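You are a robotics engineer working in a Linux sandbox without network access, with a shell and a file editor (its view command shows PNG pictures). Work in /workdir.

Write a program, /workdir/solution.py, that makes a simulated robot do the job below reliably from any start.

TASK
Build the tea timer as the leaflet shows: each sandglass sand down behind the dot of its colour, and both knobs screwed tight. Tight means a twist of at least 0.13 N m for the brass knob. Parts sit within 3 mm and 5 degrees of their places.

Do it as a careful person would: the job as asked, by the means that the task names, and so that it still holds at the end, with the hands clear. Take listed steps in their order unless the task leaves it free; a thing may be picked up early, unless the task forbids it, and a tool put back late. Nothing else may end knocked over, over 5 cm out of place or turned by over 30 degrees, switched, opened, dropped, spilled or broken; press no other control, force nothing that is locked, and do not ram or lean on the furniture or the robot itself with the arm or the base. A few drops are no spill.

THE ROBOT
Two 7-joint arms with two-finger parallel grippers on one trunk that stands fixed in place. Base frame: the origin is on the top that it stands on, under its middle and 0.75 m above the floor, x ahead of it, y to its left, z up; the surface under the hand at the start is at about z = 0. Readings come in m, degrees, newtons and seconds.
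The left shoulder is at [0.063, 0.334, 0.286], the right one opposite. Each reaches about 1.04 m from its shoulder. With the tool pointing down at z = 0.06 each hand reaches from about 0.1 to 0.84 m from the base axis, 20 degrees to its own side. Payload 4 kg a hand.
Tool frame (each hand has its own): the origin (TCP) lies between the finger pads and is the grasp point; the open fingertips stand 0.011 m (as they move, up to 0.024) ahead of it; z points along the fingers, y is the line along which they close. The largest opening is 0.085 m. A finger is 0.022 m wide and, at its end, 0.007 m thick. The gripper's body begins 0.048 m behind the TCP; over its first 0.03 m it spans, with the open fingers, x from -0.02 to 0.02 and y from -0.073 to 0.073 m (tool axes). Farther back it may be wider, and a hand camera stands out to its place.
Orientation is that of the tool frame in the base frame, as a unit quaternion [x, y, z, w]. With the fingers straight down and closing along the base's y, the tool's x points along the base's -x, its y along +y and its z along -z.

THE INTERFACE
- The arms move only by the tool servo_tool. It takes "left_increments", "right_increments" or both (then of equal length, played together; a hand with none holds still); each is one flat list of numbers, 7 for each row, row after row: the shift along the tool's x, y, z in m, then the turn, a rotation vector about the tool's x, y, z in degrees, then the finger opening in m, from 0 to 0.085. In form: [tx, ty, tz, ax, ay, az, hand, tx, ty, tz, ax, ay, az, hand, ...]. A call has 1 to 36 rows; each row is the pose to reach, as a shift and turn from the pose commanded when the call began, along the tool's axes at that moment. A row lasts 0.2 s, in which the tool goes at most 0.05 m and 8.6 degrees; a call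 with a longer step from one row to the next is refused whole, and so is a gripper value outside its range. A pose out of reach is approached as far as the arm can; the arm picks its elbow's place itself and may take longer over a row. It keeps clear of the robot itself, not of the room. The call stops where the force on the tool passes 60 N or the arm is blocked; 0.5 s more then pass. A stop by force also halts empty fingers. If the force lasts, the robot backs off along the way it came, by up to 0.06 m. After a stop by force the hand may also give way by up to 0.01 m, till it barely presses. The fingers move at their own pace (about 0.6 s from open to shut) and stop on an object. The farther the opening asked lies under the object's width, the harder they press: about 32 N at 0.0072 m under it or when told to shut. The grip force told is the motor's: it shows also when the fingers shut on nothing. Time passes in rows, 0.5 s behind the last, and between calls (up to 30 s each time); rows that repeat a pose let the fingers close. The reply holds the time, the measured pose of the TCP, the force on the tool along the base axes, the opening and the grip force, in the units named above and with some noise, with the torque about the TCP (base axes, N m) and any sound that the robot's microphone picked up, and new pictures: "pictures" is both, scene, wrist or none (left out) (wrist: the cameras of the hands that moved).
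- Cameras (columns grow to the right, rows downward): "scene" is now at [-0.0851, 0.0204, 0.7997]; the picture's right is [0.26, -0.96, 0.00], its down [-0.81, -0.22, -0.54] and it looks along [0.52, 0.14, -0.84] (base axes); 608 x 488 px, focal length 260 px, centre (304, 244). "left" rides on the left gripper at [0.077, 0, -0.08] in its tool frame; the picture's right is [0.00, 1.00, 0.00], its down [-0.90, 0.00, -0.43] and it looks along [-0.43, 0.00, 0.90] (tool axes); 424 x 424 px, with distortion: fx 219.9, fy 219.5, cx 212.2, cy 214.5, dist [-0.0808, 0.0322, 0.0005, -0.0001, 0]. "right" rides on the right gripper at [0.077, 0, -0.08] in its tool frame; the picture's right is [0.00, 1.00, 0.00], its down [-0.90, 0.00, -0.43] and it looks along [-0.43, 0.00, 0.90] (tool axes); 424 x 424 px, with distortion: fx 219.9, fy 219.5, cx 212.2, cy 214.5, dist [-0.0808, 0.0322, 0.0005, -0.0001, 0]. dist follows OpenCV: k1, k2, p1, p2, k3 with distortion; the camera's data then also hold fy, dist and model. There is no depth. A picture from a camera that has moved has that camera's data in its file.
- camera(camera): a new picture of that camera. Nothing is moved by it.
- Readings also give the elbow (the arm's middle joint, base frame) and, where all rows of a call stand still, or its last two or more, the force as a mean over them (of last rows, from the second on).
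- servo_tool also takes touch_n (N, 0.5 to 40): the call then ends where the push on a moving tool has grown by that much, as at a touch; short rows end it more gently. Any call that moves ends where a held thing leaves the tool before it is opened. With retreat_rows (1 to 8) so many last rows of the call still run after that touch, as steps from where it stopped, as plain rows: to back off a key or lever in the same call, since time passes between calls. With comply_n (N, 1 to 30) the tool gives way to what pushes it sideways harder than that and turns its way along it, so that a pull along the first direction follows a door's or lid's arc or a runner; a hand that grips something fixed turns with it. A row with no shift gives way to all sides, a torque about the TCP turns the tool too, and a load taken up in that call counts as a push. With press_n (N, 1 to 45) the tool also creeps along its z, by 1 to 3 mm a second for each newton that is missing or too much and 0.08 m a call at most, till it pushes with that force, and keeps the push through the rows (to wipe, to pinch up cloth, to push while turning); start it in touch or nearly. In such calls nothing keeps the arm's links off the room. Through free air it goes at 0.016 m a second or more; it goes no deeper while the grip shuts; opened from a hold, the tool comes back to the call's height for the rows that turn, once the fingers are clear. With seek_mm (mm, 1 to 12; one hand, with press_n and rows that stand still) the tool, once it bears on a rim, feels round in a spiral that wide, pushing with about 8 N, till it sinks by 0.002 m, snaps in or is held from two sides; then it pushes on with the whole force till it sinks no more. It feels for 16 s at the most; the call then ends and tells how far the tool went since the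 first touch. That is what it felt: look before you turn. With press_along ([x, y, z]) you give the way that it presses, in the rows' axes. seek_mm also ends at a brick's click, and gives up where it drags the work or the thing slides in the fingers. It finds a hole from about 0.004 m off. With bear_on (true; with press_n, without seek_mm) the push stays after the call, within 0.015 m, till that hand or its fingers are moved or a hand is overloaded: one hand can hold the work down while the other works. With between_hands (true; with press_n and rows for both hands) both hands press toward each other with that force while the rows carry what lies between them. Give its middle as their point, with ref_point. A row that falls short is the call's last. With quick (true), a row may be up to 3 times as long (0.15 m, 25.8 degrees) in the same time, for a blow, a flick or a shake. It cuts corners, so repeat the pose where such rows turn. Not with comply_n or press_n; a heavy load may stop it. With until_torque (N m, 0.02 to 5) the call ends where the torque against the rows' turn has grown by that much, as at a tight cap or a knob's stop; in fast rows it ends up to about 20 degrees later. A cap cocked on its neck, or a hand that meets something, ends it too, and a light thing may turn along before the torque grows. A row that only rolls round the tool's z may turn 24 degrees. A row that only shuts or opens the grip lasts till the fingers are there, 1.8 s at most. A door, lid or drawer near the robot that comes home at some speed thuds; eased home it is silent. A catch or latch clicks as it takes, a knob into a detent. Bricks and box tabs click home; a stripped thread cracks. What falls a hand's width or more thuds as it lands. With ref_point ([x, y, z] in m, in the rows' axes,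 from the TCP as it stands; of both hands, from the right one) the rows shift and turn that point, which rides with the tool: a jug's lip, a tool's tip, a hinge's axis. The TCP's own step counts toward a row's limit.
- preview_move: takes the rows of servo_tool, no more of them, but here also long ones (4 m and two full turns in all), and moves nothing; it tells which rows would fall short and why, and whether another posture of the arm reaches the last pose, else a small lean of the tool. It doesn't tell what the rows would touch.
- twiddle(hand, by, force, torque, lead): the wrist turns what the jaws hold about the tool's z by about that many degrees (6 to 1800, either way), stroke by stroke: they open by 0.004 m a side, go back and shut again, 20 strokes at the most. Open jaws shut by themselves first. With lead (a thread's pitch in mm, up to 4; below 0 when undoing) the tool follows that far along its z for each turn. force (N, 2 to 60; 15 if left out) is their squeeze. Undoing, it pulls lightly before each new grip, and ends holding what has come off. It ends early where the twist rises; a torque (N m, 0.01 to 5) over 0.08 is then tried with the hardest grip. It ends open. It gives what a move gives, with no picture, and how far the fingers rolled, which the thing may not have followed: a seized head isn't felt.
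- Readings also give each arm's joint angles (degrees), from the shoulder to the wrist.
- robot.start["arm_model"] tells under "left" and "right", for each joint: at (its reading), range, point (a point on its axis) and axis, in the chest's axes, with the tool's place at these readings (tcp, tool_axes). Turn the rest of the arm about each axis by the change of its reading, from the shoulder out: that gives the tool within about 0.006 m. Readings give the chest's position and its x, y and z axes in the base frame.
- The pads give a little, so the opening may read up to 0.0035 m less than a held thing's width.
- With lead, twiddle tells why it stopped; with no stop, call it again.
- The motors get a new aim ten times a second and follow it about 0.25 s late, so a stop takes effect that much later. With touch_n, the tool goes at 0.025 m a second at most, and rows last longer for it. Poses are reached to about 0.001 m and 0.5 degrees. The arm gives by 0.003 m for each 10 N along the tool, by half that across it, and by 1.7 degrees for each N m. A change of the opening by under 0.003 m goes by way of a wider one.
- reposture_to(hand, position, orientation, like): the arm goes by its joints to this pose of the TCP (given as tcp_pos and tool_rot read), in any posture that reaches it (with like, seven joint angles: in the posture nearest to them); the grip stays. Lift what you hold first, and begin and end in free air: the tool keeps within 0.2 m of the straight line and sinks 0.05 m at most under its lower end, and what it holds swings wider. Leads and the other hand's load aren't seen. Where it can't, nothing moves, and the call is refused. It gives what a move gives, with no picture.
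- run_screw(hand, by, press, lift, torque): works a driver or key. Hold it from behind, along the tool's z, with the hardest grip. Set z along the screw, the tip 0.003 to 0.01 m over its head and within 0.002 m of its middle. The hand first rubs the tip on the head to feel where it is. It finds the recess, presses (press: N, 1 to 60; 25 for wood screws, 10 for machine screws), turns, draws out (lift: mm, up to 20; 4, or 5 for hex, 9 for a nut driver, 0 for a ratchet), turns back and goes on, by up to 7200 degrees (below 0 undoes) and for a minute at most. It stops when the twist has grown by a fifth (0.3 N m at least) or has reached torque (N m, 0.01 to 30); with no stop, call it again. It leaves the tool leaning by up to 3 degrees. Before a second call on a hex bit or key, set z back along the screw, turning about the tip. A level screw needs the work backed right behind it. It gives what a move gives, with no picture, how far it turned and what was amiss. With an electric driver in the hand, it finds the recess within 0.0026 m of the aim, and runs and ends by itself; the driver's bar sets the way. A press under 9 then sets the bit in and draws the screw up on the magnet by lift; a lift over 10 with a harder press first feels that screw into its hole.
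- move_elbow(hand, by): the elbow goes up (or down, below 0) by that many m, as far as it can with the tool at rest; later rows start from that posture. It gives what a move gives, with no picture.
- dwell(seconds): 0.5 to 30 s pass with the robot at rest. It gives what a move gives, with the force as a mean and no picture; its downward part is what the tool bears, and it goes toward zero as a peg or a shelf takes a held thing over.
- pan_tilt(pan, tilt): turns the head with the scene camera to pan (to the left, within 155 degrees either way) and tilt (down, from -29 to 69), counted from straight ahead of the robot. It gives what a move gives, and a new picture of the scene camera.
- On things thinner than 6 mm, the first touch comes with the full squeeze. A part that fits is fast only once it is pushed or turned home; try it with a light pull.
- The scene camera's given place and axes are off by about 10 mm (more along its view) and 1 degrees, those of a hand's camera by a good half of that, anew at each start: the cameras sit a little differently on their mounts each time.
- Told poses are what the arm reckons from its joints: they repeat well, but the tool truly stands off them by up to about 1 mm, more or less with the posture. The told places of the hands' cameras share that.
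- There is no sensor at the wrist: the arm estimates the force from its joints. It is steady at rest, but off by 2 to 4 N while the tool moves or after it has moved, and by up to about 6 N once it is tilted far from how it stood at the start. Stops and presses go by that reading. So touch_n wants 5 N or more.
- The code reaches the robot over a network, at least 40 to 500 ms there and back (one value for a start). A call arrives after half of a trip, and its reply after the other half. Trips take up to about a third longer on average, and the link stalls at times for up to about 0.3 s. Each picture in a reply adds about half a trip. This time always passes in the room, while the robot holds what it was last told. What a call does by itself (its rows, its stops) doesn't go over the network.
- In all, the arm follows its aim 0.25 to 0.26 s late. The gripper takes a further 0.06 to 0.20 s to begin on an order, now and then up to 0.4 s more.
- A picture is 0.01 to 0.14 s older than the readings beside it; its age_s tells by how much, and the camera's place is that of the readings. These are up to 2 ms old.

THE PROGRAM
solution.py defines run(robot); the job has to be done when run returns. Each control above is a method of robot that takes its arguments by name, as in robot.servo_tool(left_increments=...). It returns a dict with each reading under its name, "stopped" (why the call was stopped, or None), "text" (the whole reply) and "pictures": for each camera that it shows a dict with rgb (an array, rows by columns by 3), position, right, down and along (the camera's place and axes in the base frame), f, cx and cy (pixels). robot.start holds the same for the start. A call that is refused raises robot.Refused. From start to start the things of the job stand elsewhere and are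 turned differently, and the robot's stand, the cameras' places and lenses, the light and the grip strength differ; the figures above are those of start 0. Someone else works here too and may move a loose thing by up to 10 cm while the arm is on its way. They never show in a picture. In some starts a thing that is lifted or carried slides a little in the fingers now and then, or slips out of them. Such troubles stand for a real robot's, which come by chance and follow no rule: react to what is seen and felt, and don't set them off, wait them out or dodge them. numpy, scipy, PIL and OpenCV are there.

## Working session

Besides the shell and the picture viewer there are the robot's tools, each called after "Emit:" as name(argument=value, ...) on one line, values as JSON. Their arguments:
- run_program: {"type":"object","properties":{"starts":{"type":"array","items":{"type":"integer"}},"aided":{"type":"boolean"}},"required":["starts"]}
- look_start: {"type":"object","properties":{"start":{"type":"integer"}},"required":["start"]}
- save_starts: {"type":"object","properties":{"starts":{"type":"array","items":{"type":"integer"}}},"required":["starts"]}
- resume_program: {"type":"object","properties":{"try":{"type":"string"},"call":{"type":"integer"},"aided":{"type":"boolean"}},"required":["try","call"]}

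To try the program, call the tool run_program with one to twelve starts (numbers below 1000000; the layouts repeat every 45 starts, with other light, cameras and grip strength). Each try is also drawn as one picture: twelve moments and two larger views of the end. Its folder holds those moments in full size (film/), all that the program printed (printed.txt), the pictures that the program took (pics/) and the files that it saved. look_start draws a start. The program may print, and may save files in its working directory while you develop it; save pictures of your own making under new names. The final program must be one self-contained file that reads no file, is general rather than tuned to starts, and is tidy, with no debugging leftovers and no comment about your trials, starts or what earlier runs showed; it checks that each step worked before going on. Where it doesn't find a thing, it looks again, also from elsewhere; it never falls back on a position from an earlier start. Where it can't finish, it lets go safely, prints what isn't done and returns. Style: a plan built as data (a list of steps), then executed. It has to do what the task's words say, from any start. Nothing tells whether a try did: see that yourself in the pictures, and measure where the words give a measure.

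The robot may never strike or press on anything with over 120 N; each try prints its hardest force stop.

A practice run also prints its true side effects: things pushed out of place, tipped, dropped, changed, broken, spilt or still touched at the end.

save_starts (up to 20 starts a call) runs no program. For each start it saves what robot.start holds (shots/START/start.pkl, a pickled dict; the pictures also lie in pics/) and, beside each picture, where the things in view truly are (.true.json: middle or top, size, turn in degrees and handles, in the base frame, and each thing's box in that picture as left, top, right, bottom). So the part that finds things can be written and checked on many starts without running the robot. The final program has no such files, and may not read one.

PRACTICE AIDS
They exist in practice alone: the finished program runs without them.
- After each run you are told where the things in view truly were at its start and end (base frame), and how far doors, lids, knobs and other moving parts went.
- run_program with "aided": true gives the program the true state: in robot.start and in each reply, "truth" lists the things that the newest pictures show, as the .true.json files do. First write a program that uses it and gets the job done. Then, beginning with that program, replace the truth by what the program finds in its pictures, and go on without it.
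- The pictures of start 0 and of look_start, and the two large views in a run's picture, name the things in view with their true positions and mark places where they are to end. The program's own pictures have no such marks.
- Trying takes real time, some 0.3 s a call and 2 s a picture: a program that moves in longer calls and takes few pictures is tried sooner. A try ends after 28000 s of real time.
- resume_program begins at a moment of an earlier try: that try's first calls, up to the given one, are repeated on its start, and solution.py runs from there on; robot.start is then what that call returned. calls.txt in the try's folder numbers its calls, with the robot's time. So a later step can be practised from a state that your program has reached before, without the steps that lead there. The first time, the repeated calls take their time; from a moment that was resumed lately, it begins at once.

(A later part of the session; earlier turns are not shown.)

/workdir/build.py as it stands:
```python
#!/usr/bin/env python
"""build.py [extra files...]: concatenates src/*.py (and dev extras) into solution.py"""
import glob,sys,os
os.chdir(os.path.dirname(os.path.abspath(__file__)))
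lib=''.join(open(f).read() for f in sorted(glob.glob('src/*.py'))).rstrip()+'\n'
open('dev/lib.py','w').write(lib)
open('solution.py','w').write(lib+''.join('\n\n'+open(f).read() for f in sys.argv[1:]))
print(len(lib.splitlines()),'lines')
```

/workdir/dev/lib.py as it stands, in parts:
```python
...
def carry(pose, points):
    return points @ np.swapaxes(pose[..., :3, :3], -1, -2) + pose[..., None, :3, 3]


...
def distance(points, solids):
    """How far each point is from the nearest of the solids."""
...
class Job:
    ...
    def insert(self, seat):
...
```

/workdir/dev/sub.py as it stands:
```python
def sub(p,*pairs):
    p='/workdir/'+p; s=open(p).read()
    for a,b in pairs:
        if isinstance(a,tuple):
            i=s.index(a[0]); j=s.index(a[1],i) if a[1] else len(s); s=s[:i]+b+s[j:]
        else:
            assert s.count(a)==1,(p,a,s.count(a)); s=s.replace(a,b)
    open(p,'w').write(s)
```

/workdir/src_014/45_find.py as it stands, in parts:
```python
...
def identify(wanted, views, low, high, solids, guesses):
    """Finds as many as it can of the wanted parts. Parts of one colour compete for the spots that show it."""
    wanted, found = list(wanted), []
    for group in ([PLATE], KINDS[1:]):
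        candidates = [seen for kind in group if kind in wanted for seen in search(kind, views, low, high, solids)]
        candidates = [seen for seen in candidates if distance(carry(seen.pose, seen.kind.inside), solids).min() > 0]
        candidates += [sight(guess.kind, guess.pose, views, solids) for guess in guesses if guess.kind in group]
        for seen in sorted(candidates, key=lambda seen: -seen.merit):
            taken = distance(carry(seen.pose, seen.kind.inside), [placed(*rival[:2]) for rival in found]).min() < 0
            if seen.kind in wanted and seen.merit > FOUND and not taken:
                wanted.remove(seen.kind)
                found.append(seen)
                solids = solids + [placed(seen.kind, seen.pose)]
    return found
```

View /workdir/v/a.png

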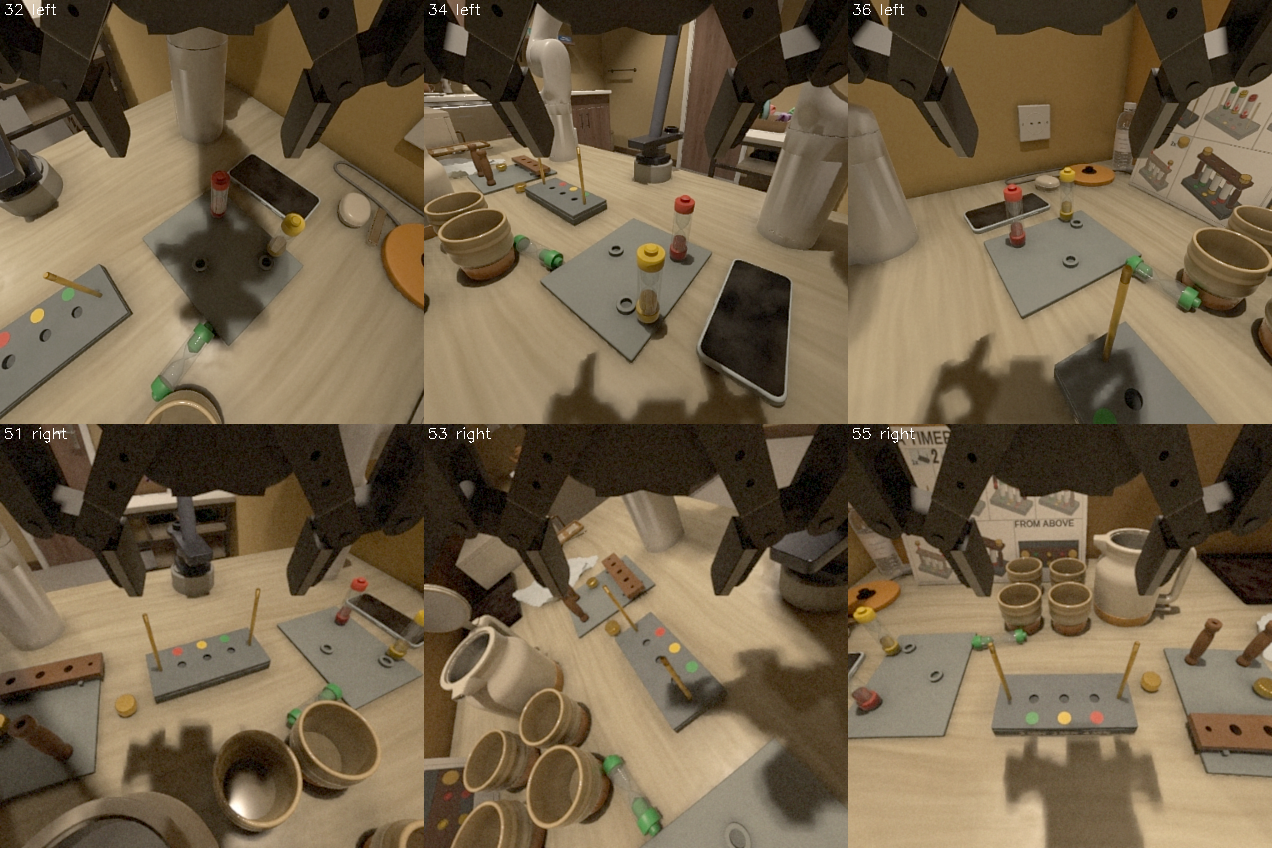

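```bash
cd /workdir && python - <<'E'
import sys; sys.path.insert(0,'dev')
from sub import sub
sub('src/45_find.py',
("if distance(carry(seen.pose, seen.kind.inside), solids).min() > 0]","if np.mean(distance(carry(seen.pose, seen.kind.inside), solids) < 0) < 0.4]"))
E
awk -F'[][ ]' '$2>=140 && $2<=215' runs/014_start74/log.txt | cut -c1-230
```

```text
[140 t317]   gauge foot [294.3   0.2] 0.7 s0.79 part 0.70/0.31 [-0.  -0.6 46. ] 0.7 off [ -1.1  -0.8 139.3] err[-0.2 -0.6  1.9] tilt 0/0
[144 t323]   gauge foot [294.3   0.1] 0.9 s0.67 part 0.57/0.47 [-1.3 -1.1 47.5] 0.9 off [-0.6 -0.2 11. ] err[-1.5 -1.1 -0.4] tilt 1/1
[147 t326]   gauge foot [294.    0.1] 1.1 s0.68 part 0.55/0.55 [-2.2 -1.8 49. ] 1.0 off [-0.7 -1.1 11.4] err[-1.8 -1.9 -1. ] tilt 1/1
[150 t328]   gauge foot [294.1  -0. ] 1.1 s0.68 part 0.57/0.61 [-3.3 -2.3 49.9] 1.4 off [-1.  -1.  11.3] err[-2.  -3.  -2.1] tilt 1/1
[151 t333]   slide off [ 0.8 -0.4  1.8] [ 51.1  22.9  -0.7 118.1   2.1  36.5  36.7]
[152 t334]   lower True 3.4 F [-0.8 -1.   0.8] at [295.4 -40.1  69.9]
[154 t338]   PRESS {} F [-1.1 -1.9  7.4] at [295.8 -39.6  69.8]
[156 t338]   gauge foot [294.1  -0.1] 1.1 s0.63 part 0.49/0.67 [-3.8 -2.8 50.5] 1.9 off [ 0.4 -0.1  2.6] err[-2.7 -4.1 -2.8] tilt 1/2
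[157 t340]   slide off [-0.8  0.  -3.6] [ 52.   21.8  -0.5 118.3   2.9  36.8  35.5]
[159 t340]   gauge foot [294.  -0.] 1.2 s0.66 part 0.51/0.63 [-4.  -2.9 50.2] 2.3 off [-0.8 -0.5  9.2] err[-2.9 -3.5 -3.2] tilt 1/3
[161 t346]   lower True 3.1 F [-0.5  0.1  1.2] at [295.4 -39.5  69.6]
[163 t349]   PRESS {} F [-1.3 -1.   7.4] at [295.7 -38.8  69.5]
[165 t368]   PRESS {'seek_mm': 2} F [ 0.7 -0.3 11.2] at [294.8 -37.5  67.8]
[167 t368]   gauge foot [293.9  -0.1] 1.2 s0.65 part 0.51/0.55 [-5.9 -2.7 49.2] 4.8 off [0.2 0.6 2.1] err[-3.1 -4.4 -3.3] tilt 2/4
[168 t370]   slide off [-0.8 -1.2 -3.8] [ 47.4  20.8  -4.  120.9   1.9  32.9  37.2]
[170 t370]   gauge foot [294.  -0.] 1.2 s0.72 part 0.58/0.54 [-5.2 -2.7 48.9] 4.9 off [-1.1 -0.8  9. ] err[-3.1 -3.7 -2.4] tilt 0/3
[172 t376]   lower True 2.3 F [ 0.4 -0.5  2.1] at [294.6 -39.2  68.8]
[174 t379]   PRESS {} F [-0.1 -1.9  8. ] at [294.9 -38.9  68.7]
[176 t398]   PRESS {'seek_mm': 3} F [-1.2 -0.7 10.6] at [294.4 -35.7  66.6]
[177 t399]   lower True 0.1 F [0.9 0.5 1.7] at [294.3 -34.7  66.6]
[179 t399]   gauge foot [293.9  -0.2] 1.3 s0.66 part 0.51/0.64 [-5.7 -3.  46.4] 5.8 off [-1.   4.7  2.5] err[-2.2 -3.4 -2.9] tilt 1/2
[182 t402]   gauge foot [294.1   0. ] 1.3 s0.70 part 0.59/0.57 [-5.3 -3.1 46.1] 6.4 off [-0.3 -0.5 12.1] err[-2.2 -3.4 -2.3] tilt 1/3
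[184 t408]   lower True 2.7 F [ 1.  -1.   0.8] at [294.8 -39.7  69.2]
[186 t412]   PRESS {} F [ 0.1 -1.7  7.6] at [295.2 -39.   69.1]
[188 t430]   PRESS {'seek_mm': 4} F [-0.8 -0.4  9.9] at [295.4 -38.7  66.8]
[189 t432]   lower True 0.5 F [ 1.2 -0.2  1.4] at [295.4 -39.4  67. ]
[191 t432]   gauge foot [294.  -0.] 1.3 s0.69 part 0.45/0.62 [-6.9 -3.  44.1] 8.8 off [ 0.4 -1.4  2.2] err[-2.6 -3.3 -3.2] tilt 2/5
[192 t440] RAISE insert the red sandglass does not go in as it is held
[197 t461]   slide off [0.  0.6 2.9] [  55.5   43.3    2.2   85.4    5.8   58.5 -117.5]
[199 t466]   slide off [-0.6 -1.3 -2.1] [  56.4   39.8    2.5   80.3    5.4   67.3 -117.2]
[199 t466]   let go [377.9  52.5  44.9]
[207 t487] review 3 red sandglass 0.85 err[ 0.3 -0.2 -0.5] tilt 0/0
[207 t487] choose red sandglass [374.3  44.8  47.5] left 0.4 lean 0 open 42
[215 t506] picked left open 0.024 grip 22.5 in hand [-0.   0.  49.1] [ -0.1   0.  -57.3]
```

```bash
cd /workdir && for s in "109 310 372" "157 285 335" ; do set -- $s; echo == $1; awk -F'[][ ]' -v a=$2 -v b=$3 '$2>=a && $2<=b' runs/014_start$1/log.txt | cut -c1-210; done
```

```text
== 109
[310 t656]   gauge foot [295.3  -4.3] 0.8 s0.46 part 0.58/0.92 [ 0.7 -0.6 16.7] 0.4 off [-0.7  4.  29.1] err[ 0.7 -0.2 -1.4] tilt 1/1
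[313 t658]   gauge foot [295.4  -4. ] 0.9 s0.42 part 0.64/0.93 [ 0.9 -0.7 16.8] 0.3 off [-0.5 -0.4 28.5] err[ 0.  -0.4 -1.9] tilt 0/0
[314 t662]   lower True 20.0 F [ 0.  -0.1  0.1] at [295.7  -4.4 134.5]
[316 t665]   PRESS {} F [-0.9  1.6  6.7] at [295.9  -4.8 134.4]
[318 t665]   gauge foot [295.1  -4.2] 0.7 s0.31 part 0.58/0.92 [ 0.9 -0.2 16.2] 0.3 off [ 0.2 -0.7 20.5] err[ 0.4 -0.8 -1. ] tilt 0/0
[319 t667]   slide off [-0.5  0.7 -3. ] [ 52.3  23.4  -2.8 107.7   1.2  48.3  33.5]
[321 t667]   gauge foot [295.2  -4.3] 0.7 s0.35 part 0.57/0.92 [ 0.9 -0.6 16.8] 0.4 off [ 0.   0.7 25.4] err[ 0.3 -0.6 -1.1] tilt 0/1
[322 t670]   lower True 20.2 F [ 0.  -0.9  0.5] at [295.8  -3.9 134.7]
[324 t673]   PRESS {} F [-0.9  1.   7.1] at [295.9  -4.  134.7]
[325 t680] STOP servo_tool stopped in row 6 (left hand): it sank and bears again, or is held from two sides; the commanded pose is now the measured one
[325 t680] TXT stopped in row 6 (left hand): it sank and bears again, or is held from two sides; the commanded pose is now the measured one
[326 t681]   PRESS {'seek_mm': 2} F [-0.4 -1.7  0.9] at [295.2  -1.2 112.3]
[327 t683]   lower True -2.1 F [ 0.3 -1.3  0.9] at [295.   -1.4 112.4]
[329 t683]   gauge foot [295.8  -4.3] 0.7 s0.38 part 0.47/0.93 [ 0.2 -1.1 15.7] 1.1 off [-0.5  3.5 -1.1] err[ 0.5  0.3 -0.6] tilt 0/0
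[331 t688]   let go [295.5  -0.7 113.4]
[333 t688]   LOST foot [295.8  -4.3] 0.7 s0.26
[333 t688] seated False 0.82 [-0.5  3.3 -1.6] err[ 0.4  0.1 -1.1] tilt 0/0 foot [295.8  -4.3] 0.7 s0.26
[343 t707] seated True 0.79 [0.2 0.  0.3] err[ 1.1 -0.1  0.9] tilt 0/0 foot [295.8  -1.1] 0.2 s0.58
[355 t729] review 3 brass knob 0.83 err[ 1.7 -1.2 -2.1] tilt 0/0
[355 t729] choose brass knob [211.7 -63.2   7.9] left 1.5 lean 0 open 45
[368 t757] picked left open 0.0264 grip 23.4 in hand [-0.1  0.  20.6] [ -0.    0.  -57.3]
== 157
[293 t608] picked left open 0.0402 grip 27.4 in hand [ 0.1  0.  15.1] [  0.    0.  -57.3]
[300 t622]   gauge foot [245.7  -0.6] -0.5 s0.67 part 0.72/0.78 [ 1.1 -1.6 16.4] 0.6 off [61.6 -0.8 45.1] err[ 1.4 -0.3 -2.4] tilt 0/0
[304 t627]   LOST foot [245.7  -0.6] -0.5 s0.29
[304 t627] RAISE gauge the foot is no longer where it was seen
[324 t673]   gauge foot [245.3  -0.8] -0.4 s0.64 part 0.70/0.80 [ 1.1 -1.9 16.4] 0.5 off [59.9  0.2 46.6] err[ 2.3 -0.5 -2. ] tilt 0/1
[328 t678]   gauge foot [245.1  -0.8] -0.2 s0.33 part 0.54/0.90 [ 1.1 -0.8 15.9] 0.1 off [-0.2 -0.3 29.6] err[ 1.  -0.9 -1. ] tilt 1/1
[331 t686]   lower True -1.7 F [-0.1 -1.3  0. ] at [245.3  -0.3 112.8]
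[333 t686]   gauge foot [245.3  -0.3] 0.2 s0.44 part 0.43/0.93 [ 0.6  0.1 15.2] -0.5 off [-1.   0.3 -0.9] err[ 0.5 -0.8 -0.5] tilt 0/0
[335 t691]   let go [244.5   0.2 113.5]
```

```bash
cd /workdir && python build.py dev/x_log.py; cd dev; cat t30.py t36.py t36.sh; python t30.py 74 138 142 145 154
```

```text
1627 lines
"""t30.py START n... : overlays of gauges (prior / fit; watcher / own)"""
from restore import *
d=sys.argv[1]; ims=[]
for n in map(int,sys.argv[2:]):
    job,seat=restore(d,'gauge',n); b=job.bench; n0=job.rig.robot.n
    got=[]; raw=Job.measure; Job.measure=lambda s,v:got.extend(v)
    job.gauge(seat); Job.measure=raw; views=got
    P=job.held_pose(); t=truth_at(d,n0+2,seat.kind,P[:3,3]); job.measure(views); F=job.held_pose(); print(n0,t and (t['centre'],t['tilt'],t['yaw']),P[:3,3]*1000,F[:3,3]*1000,np.degrees(F[:2,2]))
    for v,size,sc in zip(views,(66,200 if seat.kind is PLATE else 100),(3,1 if seat.kind is PLATE else 2)):
        for nm,p in(('prior',P),('fit',F)): ims.append(lab(overlay(v,seat.kind.pieces,p,size,sc,b.timer(),at=None if size<200 else v.pose[:3,3]+0.1*v.pose[:3,2]),f'{n0} {nm} {borne_out(seat.kind.pieces,p,v,b.timer()):.2f}'))
montage(ims,4)
"""sequence replay of the gauges with the current code"""
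from restore import *
RES={}
for d in sys.argv[1:]:
    SS=snaps(d); job=None; out=[]
    for i,S in enumerate(SS):
        if S['name']=='bring': job=job_at(d,S); h,k,p=job.held; job.hold(h,k,between_pads(p))
        if S['name']!='gauge' or (d=='29' and S['n']>275): continue
        J=job_at(d,S); job.rig.state=J.rig.state; job.rig.robot.n=S['n']; seat=seat_of(S['seat']); b=job.bench; p0=job.held.pose
        try: job.gauge(seat)
        except Trouble as e: print(d,S['n'],e); continue
        P=job.held_pose(); t=truth_at(d,S['n']+2,seat.kind,P[:3,3]); ft=[t for x in full(d)[S['n']+1:S['n']+3] for t in x[2]['truth'] if 'foot' in t['name']]
        if t is None or not ft: continue
        fe=(b.foot[:3,3]-np.array(ft[0]['centre'])*(1,1,0))*1000; e=(P[:3,3]-t['centre'])*1000
        hi=job.height()>seat.entry+0.02
        RES.setdefault(seat.kind.name.split()[-1]+' hi'*int(hi),[]).append(np.r_[e-fe,fe[:2]])
        if np.abs(e-fe).max()>1.9 and not hi or angle(p0[:3,2],job.held.pose[:3,2])>2.5: print(d,S['n'],seat.kind.name,'h%.0f'%((job.height()-seat.height)*1000),'foot',fe[:2],'part',e,'change',(job.held.pose-p0)[:3,3]*1000,angle(p0[:3,2],job.held.pose[:3,2]).round(1),'tilt',angle(P[:3,2],Z).round(1),t['tilt'])
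pickle.dump(RES,open('/tmp/res36_%s.pkl'%sys.argv[1],'wb'))
rm -f /tmp/res36_*; n=$(( ($#+1)/2 )); (python t36.py ${@:1:$n} & python t36.py ${@:$((n+1))}; wait); python - <<'E2'
import pickle,numpy as np,glob
R={}
for f in glob.glob('/tmp/res36_*'):
    for k,v in pickle.load(open(f,'rb')).items(): R.setdefault(k,[]).extend(v)
for k in sorted(R):
    A=np.array(R[k]); print(f'{k:13}',len(A),'mean',A.mean(0).round(1),'rms',np.sqrt((A**2).mean(0)).round(1),'max',np.abs(A).max(0).round(1))
E2
138 ([0.294, -0.04, 0.204], 0, -46.0) [294.4 -40.7 202.8] [293.8 -40.6 205.9] [0.2 0.4]
142 ([0.296, -0.039, 0.078], 1, -46.0) [294.9 -38.9  79.2] [294.5 -40.1  77.6] [ 0.5 -0.3]
145 ([0.296, -0.039, 0.079], 1, -46.0) [294.9 -40.   79.5] [294.2 -40.9  78. ] [0.9 0.3]
154 ([0.298, -0.036, 0.072], 2, -46.0) [295.8 -39.6  69.8] [295.3 -40.1  69.2] [0.9 0.3]
```

View /workdir/v/a.png

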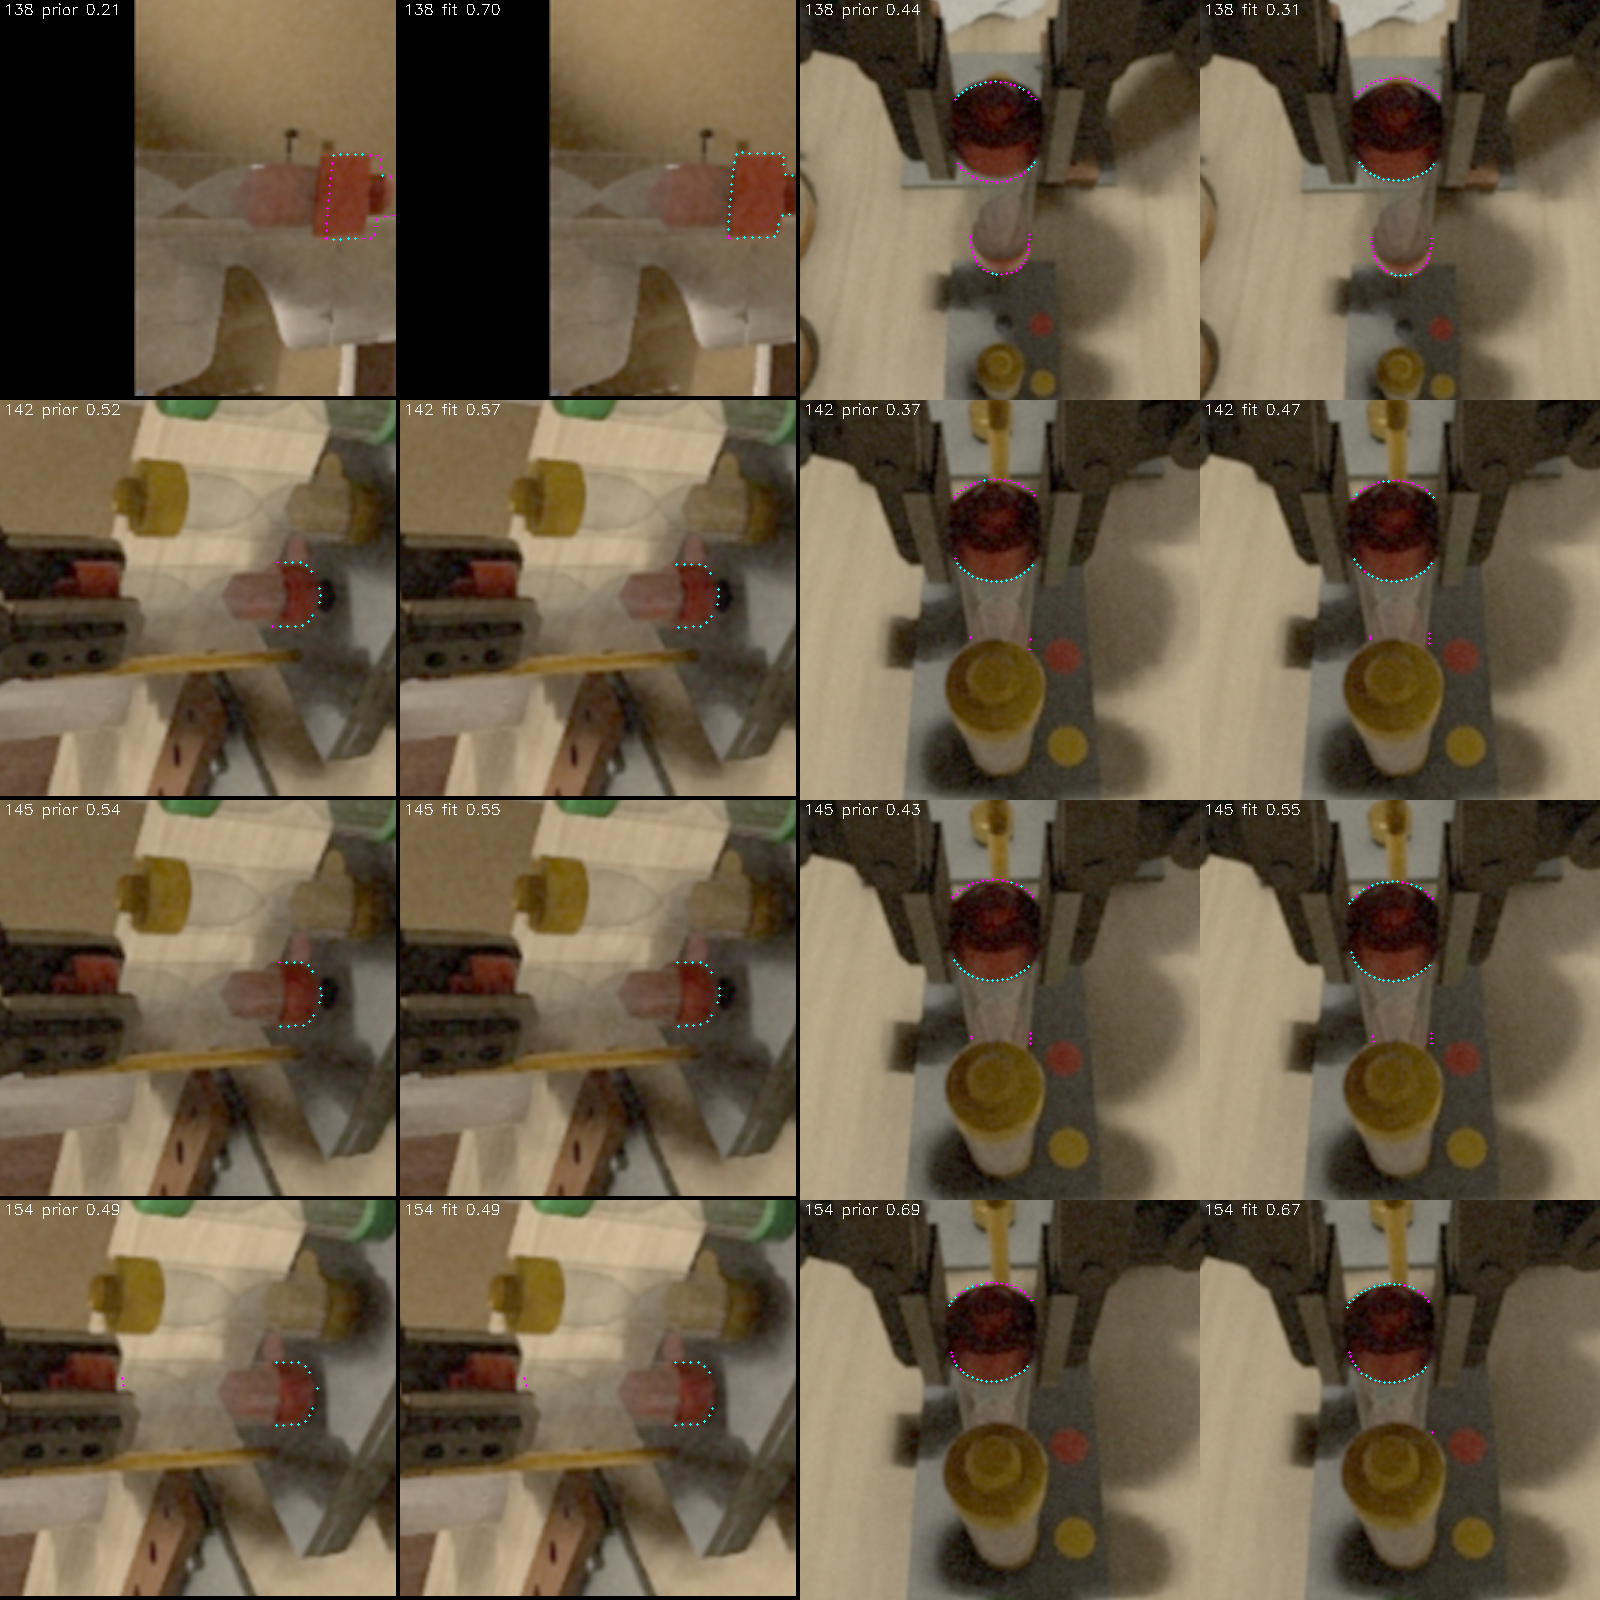

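```bash
cd /workdir && cat /tmp/ks1.txt | wc -l; grep -H "gauge" runs/01[34]*/log.txt | awk '{split($NF,a,"/"); if (a[2]>=3) print}' | sed 's/runs.//; s/.log.txt//' | cut -c1-200; echo; for d in runs/014*; do echo $d $(grep -c "  lower" $d/log.txt) lowers $(grep -c "PRESS {}" $d/log.txt) press $(grep -c "seek_mm" $d/log.txt) seek; done; grep -H -B3 "seek_mm" runs/014*/log.txt | grep seek_mm | sed 's/runs.//; s/.log.txt//' | cut -c1-150
```

```text
0
013_start17:[71 t206]   gauge foot [243.8 -97.6] 0.9 s0.84 part 0.49 wide 0.64 [18.5  5.3 50.7] -33.0 off [  0.2   1.4 134.7] err[-0.6  2.8  0.7] tilt 0/5
013_start17:[75 t212]   gauge foot [244.1 -97.5] 1.2 s0.88 part 0.32 wide 0.39 [19.7  5.5 52.2] -33.0 off [-0.5 -1.  10.4] err[-0.2  3.5 -1.6] tilt 0/5
013_start17:[78 t215]   gauge foot [243.8 -97.5] 1.1 s0.89 part 0.43 wide 0.45 [20.5  5.2 52.2] -32.9 off [-0.5  0.2 12.3] err[-1.4  2.7 -0.7] tilt 0/5
013_start17:[82 t222]   gauge foot [244.1 -97.3] 1.1 s0.88 part 0.43 wide 0.42 [20.1  5.9 50.4] -32.5 off [-1.1 -0.7  1.1] err[-1.9  2.9  0.1] tilt 0/5
013_start17:[151 t358]   gauge foot [244.1 -96.6] 0.6 s0.61 part 0.55 wide 0.52 [14.7  0.8 54. ] -19.6 off [ 1.4 -1.8 11.3] err[1.  0.6 0.4] tilt 3/3
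013_start2:[230 t543]   gauge foot [294.7  -0.1] 0.3 s0.66 part 0.62 [ 4.1  0.8 42.2] 0.6 off [ -0.2  -0.4 112.8] err[-0.2 -1.4 -0.9] tilt 2/3
013_start29:[288 t550]   gauge foot [295.8  -1.5] -0.4 s0.49 part 0.48 wide 0.54 [-9.4  0.8 14.9] 4.3 off [-0.8 -0.3 29.1] err[-0.9  9.3 -2.5] tilt 1/3
013_start29:[297 t575]   gauge foot [296.   -1.8] -0.9 s0.50 part 0.52 wide 0.63 [-9.8  1.1 14. ] 6.1 off [ 0.5 -1.  29.5] err[-1.4  9.4 -3.2] tilt 1/3
014_start157:[133 t278]   gauge foot [244.8  -0.4] 0.1 s0.74 part 0.48/0.43 [-0.1 -0.6 46.8] -0.2 off [-1.9 -2.  12.1] err[-0.  -1.4  1.6] tilt 3/3
014_start157:[179 t374]   gauge foot [245.   -0.9] 0.0 s0.69 part 0.24/0.54 wide 0.53 [ 0.5 -0.2 49.4] -1.5 off [ 4.   1.6 11.5] err[ 0.   0.8 -2. ] tilt 6/6
014_start157:[410 t841]   gauge foot [244.8  -0.2] -0.0 s0.74 part 0.32/0.39 wide 0.41 [ 0.2 -0.3 22. ] -0.1 off [ 0.2 -0.  30. ] err[ 0.1 -1.1 -1. ] tilt 0/9
014_start157:[414 t845]   gauge foot [244.9  -0. ] -0.2 s0.70 part 0.10/0.50 wide 0.38 [ 1.2 -0.2 19.5] 0.1 off [ 0.2 -1.6 14.8] err[-0.  -2.4  1.9] tilt 0/9
014_start157:[417 t847]   gauge foot [245.   -0.3] -0.1 s0.68 part 0.18/0.49 wide 0.40 [ 1.6  0.2 19.4] 0.2 off [-0.9 -0.5 12.7] err[ 0.1 -2.6  1.8] tilt 0/8
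014_start157:[422 t854]   gauge foot [245.    0.4] -0.1 s0.71 part 0.09/0.60 wide 0.45 [ 1.7 -0.1 19.1] 0.4 off [-0.2 -1.7  7.9] err[-0.3 -2.2  1.9] tilt 0/9
014_start157:[425 t856]   gauge foot [244.9   0.1] -0.0 s0.72 part 0.14/0.53 wide 0.42 [ 1.8 -0.4 19.2] 0.5 off [-0.1  1.2  8.8] err[-0.1 -2.5  1.8] tilt 0/8
014_start17:[72 t209]   gauge foot [244.3 -98.2] 0.6 s0.83 part 0.70/0.51 [19.4  0.8 50. ] -32.8 off [  1.1  -0.3 134.2] err[ 1.  -0.4  0.5] tilt 2/4
014_start201:[361 t755]   gauge foot [294.4   0.8] 0.7 s0.66 part 0.54/0.32 wide 0.41 [ 4.6 -0.9 20.5] -46.9 off [-1.5 -0.3 12.1] err[-1.2 -0.3 -0.9] tilt 0/3
014_start458:[278 t595]   gauge foot [295.5 100.7] -0.4 s0.34 part 0.58/0.90 [-1.1 -0.7 14.6] 4.5 off [ 0.8 -0.3  5.2] err[ 0.3  1.3 -0.5] tilt 4/4
014_start74:[159 t340]   gauge foot [294.  -0.] 1.2 s0.66 part 0.51/0.63 [-4.  -2.9 50.2] 2.3 off [-0.8 -0.5  9.2] err[-2.9 -3.5 -3.2] tilt 1/3
014_start74:[167 t368]   gauge foot [293.9  -0.1] 1.2 s0.65 part 0.51/0.55 [-5.9 -2.7 49.2] 4.8 off [0.2 0.6 2.1] err[-3.1 -4.4 -3.3] tilt 2/4
014_start74:[170 t370]   gauge foot [294.  -0.] 1.2 s0.72 part 0.58/0.54 [-5.2 -2.7 48.9] 4.9 off [-1.1 -0.8  9. ] err[-3.1 -3.7 -2.4] tilt 0/3
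014_start74:[182 t402]   gauge foot [294.1   0. ] 1.3 s0.70 part 0.59/0.57 [-5.3 -3.1 46.1] 6.4 off [-0.3 -0.5 12.1] err[-2.2 -3.4 -2.3] tilt 1/3
014_start74:[191 t432]   gauge foot [294.  -0.] 1.3 s0.69 part 0.45/0.62 [-6.9 -3.  44.1] 8.8 off [ 0.4 -1.4  2.2] err[-2.6 -3.3 -3.2] tilt 2/5

runs/014_start109 10 lowers 2 press 1 seek
runs/014_start157 10 lowers 2 press 1 seek
runs/014_start17 7 lowers 2 press 0 seek
runs/014_start201 9 lowers 1 press 0 seek
runs/014_start256 8 lowers 0 press 0 seek
runs/014_start307 8 lowers 4 press 0 seek
runs/014_start331 14 lowers 6 press 2 seek
runs/014_start385 10 lowers 2 press 0 seek
runs/014_start406 10 lowers 2 press 0 seek
runs/014_start458 10 lowers 2 press 0 seek
runs/014_start535 0 lowers 0 press 0 seek
runs/014_start74 15 lowers 5 press 3 seek
014_start109:[326 t681]   PRESS {'seek_mm': 2} F [-0.4 -1.7  0.9] at [295.2  -1.2 112.3]
014_start157:[430 t868]   PRESS {'seek_mm': 2} F [ 0.  -0.9 -0.1] at [245.9 -73.9 136.9]
014_start331:[333 t639]   PRESS {'seek_mm': 2} F [-0.2  0.6  1.1] at [295.7  -1.  123.2]
014_start331:[338 t649]   PRESS {'seek_mm': 2} F [-0.8  0.5  0.1] at [296.4  -0.9 112. ]
014_start74:[165 t368]   PRESS {'seek_mm': 2} F [ 0.7 -0.3 11.2] at [294.8 -37.5  67.8]
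014_start74:[176 t398]   PRESS {'seek_mm': 3} F [-1.2 -0.7 10.6] at [294.4 -35.7  66.6]
014_start74:[188 t430]   PRESS {'seek_mm': 4} F [-0.8 -0.4  9.9] at [295.4 -38.7  66.8]
```

```bash
cd /workdir && cat /tmp/ks1.txt | wc -l; for s in "157 402 445" "331 285 345" ; do set -- $s; echo == $1; awk -F'[][ ]' -v a=$2 -v b=$3 '$2>=a && $2<=b' runs/014_start$1/log.txt | cut -c1-190; done; cd dev; python t30.py 157 408 412 423 177
```

```text
0
== 157
[404 t829]   slide off [-1.1  0.9 -1.9] [73.4 64.8  0.  44.9  0.1 70.7  1.9]
[405 t830] picked left open 0.0269 grip 23.6 in hand [ 0.1  0.  22.6] [ -0.2   0.  -57.3]
[410 t841]   gauge foot [244.8  -0.2] -0.0 s0.74 part 0.32/0.39 wide 0.41 [ 0.2 -0.3 22. ] -0.1 off [ 0.2 -0.  30. ] err[ 0.1 -1.1 -1. ] tilt 0/9
[414 t845]   gauge foot [244.9  -0. ] -0.2 s0.70 part 0.10/0.50 wide 0.38 [ 1.2 -0.2 19.5] 0.1 off [ 0.2 -1.6 14.8] err[-0.  -2.4  1.9] tilt 0/9
[417 t847]   gauge foot [245.   -0.3] -0.1 s0.68 part 0.18/0.49 wide 0.40 [ 1.6  0.2 19.4] 0.2 off [-0.9 -0.5 12.7] err[ 0.1 -2.6  1.8] tilt 0/8
[418 t851]   lower True 7.9 F [-0.4  0.3  0.4] at [243.9 -72.1 142.9]
[420 t854]   PRESS {} F [-1.8  0.   6.9] at [244.5 -73.  142.7]
[422 t854]   gauge foot [245.    0.4] -0.1 s0.71 part 0.09/0.60 wide 0.45 [ 1.7 -0.1 19.1] 0.4 off [-0.2 -1.7  7.9] err[-0.3 -2.2  1.9] tilt 0/9
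[423 t856]   slide off [-0.2  1.  -3.6] [ 65.2  26.6   1.1 100.5  -1.3  52.9  41.8]
[425 t856]   gauge foot [244.9   0.1] -0.0 s0.72 part 0.14/0.53 wide 0.42 [ 1.8 -0.4 19.2] 0.5 off [-0.1  1.2  8.8] err[-0.1 -2.5  1.8] tilt 0/8
[426 t859]   lower True 8.1 F [-1.2 -0.2 -0.3] at [245.1 -70.9 143.1]
[428 t862]   PRESS {} F [-1.4  0.2  6.5] at [245.4 -71.8 142.6]
[429 t867] STOP servo_tool stopped in row 6 (left hand): it sank and bears again, or is held from two sides; the commanded pose is now the measured one
[429 t867] TXT stopped in row 6 (left hand): it sank and bears again, or is held from two sides; the commanded pose is now the measured one
[430 t868]   PRESS {'seek_mm': 2} F [ 0.  -0.9 -0.1] at [245.9 -73.9 136.9]
[431 t869]   slide off [ 0.5 -2.1  0.4] [ 65.1  27.3   0.6 100.8  -1.   51.4  41.3]
[432 t870]   lower True 1.9 F [-0.3 -4.1 -1.4] at [245.6 -73.8 136.9]
[434 t870]   gauge foot [245.    0.2] -0.0 s0.73 part 0.20/0.74 [ 1.7 -0.4 19.5] 0.7 off [ 0.5 -2.1  1.6] err[ 0.7 -1.7  1.6] tilt 0/0
[436 t875]   let go [245.7 -73.7 136.6]
[438 t875] seated True 0.78 [ 0.5 -0.  -1.3] err[ 0.5 -0.2 -1.3] tilt 0/0 foot [244.9  -0.4] -0.1 s0.72
== 331
[286 t553]   gauge foot [295.1  -3.3] 0.7 s0.39 part 0.68/0.92 [-1.9 -0.  21.6] 0.4 off [ 0.5  3.  28.3] err[ 0.3 -0.4 -1.5] tilt 0/1
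[289 t555]   gauge foot [294.9  -3.3] 0.8 s0.42 part 0.74/0.92 [-2.1 -0.  21.4] 0.5 off [-0.5  0.2 28.7] err[ 0.2 -0.2 -2.1] tilt 0/1
[290 t559]   lower True 20.1 F [ 0.1 -1.1  1. ] at [295.   -3.4 134.6]
[292 t562]   PRESS {} F [-1.7  0.6  9.2] at [295.2  -3.5 134.5]
[294 t562]   LOST foot [294.9  -3.3] 0.8 s0.30
[294 t562] RAISE gauge the foot is no longer where it was seen
[295 t564]   slide off [-0.2  0.4 -3.1] [ 52.3  21.5  -3.5 105.6   1.9  52.1  32.7]
[313 t612]   gauge foot [295.7   0.4] 0.0 s0.71 part 0.73/0.83 [-2.4 -0.2 21.3] 0.6 off [61.2  1.1 46.4] err[-0.3  0.5 -1.5] tilt 0/1
[317 t617]   gauge foot [295.5  -3.2] 0.8 s0.46 part 0.70/0.93 [-2.  -0.6 21.7] 0.6 off [ 0.4  3.7 28.6] err[ 0.7  0.5 -2.2] tilt 0/1
[320 t618]   gauge foot [295.6  -2.8] 0.8 s0.51 part 0.75/0.93 [-2.2 -0.4 21.5] 0.7 off [-0.6 -0.7 29. ] err[-0.2  0.4 -1.8] tilt 0/1
[321 t623]   lower True 19.9 F [-1.4 -0.6  1.2] at [295.7  -2.9 134.4]
[323 t626]   PRESS {} F [-2.2  0.3  7. ] at [295.7  -3.  134.4]
[325 t626]   gauge foot [295.5  -2.8] 0.8 s0.40 part 0.69/0.92 [-2.3 -0.4 21.4] 0.7 off [ 0.5 -0.  20.3] err[ 0.7  0.1 -1.5] tilt 0/0
[326 t627]   slide off [ 0.3  0.  -3.3] [ 52.4  23.1  -3.2 107.    1.6  49.2  32.7]
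[328 t627]   gauge foot [295.6  -3. ] 0.8 s0.46 part 0.72/0.93 [-2.3 -0.5 21.6] 0.7 off [ 0.3  0.2 25.5] err[ 0.6  0.2 -1.3] tilt 0/0
[329 t630]   lower True 19.9 F [-1.4  0.1  1.7] at [295.4  -3.1 134.4]
[331 t633]   PRESS {} F [-2.   1.2  7.1] at [295.5  -3.2 134.4]
[332 t638] STOP servo_tool stopped in row 6 (left hand): it sank and bears again, or is held from two sides; the commanded pose is now the measured one
[332 t638] TXT stopped in row 6 (left hand): it sank and bears again, or is held from two sides; the commanded pose is now the measured one
[333 t639]   PRESS {'seek_mm': 2} F [-0.2  0.6  1.1] at [295.7  -1.  123.2]
[334 t640]   lower True 8.8 F [ 0.2 -1.3  0.5] at [295.8  -1.  123.3]
[336 t643]   PRESS {} F [-1.2  1.1  7.2] at [295.9  -1.1 123.1]
[337 t648] STOP servo_tool stopped in row 6 (left hand): it sank and bears again, or is held from two sides; the commanded pose is now the measured one
[337 t648] TXT stopped in row 6 (left hand): it sank and bears again, or is held from two sides; the commanded pose is now the measured one
[338 t649]   PRESS {'seek_mm': 2} F [-0.8  0.5  0.1] at [296.4  -0.9 112. ]
[339 t650]   lower True -2.4 F [-0.7 -1.   1.6] at [296.1  -1.  112.1]
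[341 t650]   gauge foot [295.8  -3.1] 0.6 s0.38 part 0.63/0.93 [-2.3 -0.4 21. ] 1.4 off [ 0.5  2.2 -1.5] err[-0.   0.1 -1.3] tilt 0/0
[343 t655]   let go [296.   -0.9 112.7]
[345 t655] seated True 0.87 [ 0.4 -0.5 -1.3] err[-0.2 -0.  -1.1] tilt 0/0 foot [294.7  -0.5] -0.2 s0.38
408 ([0.245, -0.071, 0.166], 9, -41.0) [244.8 -72.  164.4] [245.1 -72.1 165. ] [-0.1 -0.1]
412 ([0.245, -0.071, 0.148], 9, -41.0) [245.4 -72.4 147.4] [245.  -73.4 149.9] [-0.1  0.2]
423 ([0.245, -0.068, 0.142], 8, -41.0) [244.7 -70.4 144. ] [244.9 -70.5 143.8] [ 0.3 -0.2]
177 ([0.249, -0.04, 0.08], 6, 144.0) [244.8 -40.4  78.3] [249.  -39.2  78. ] [-5.1 -2. ]
```

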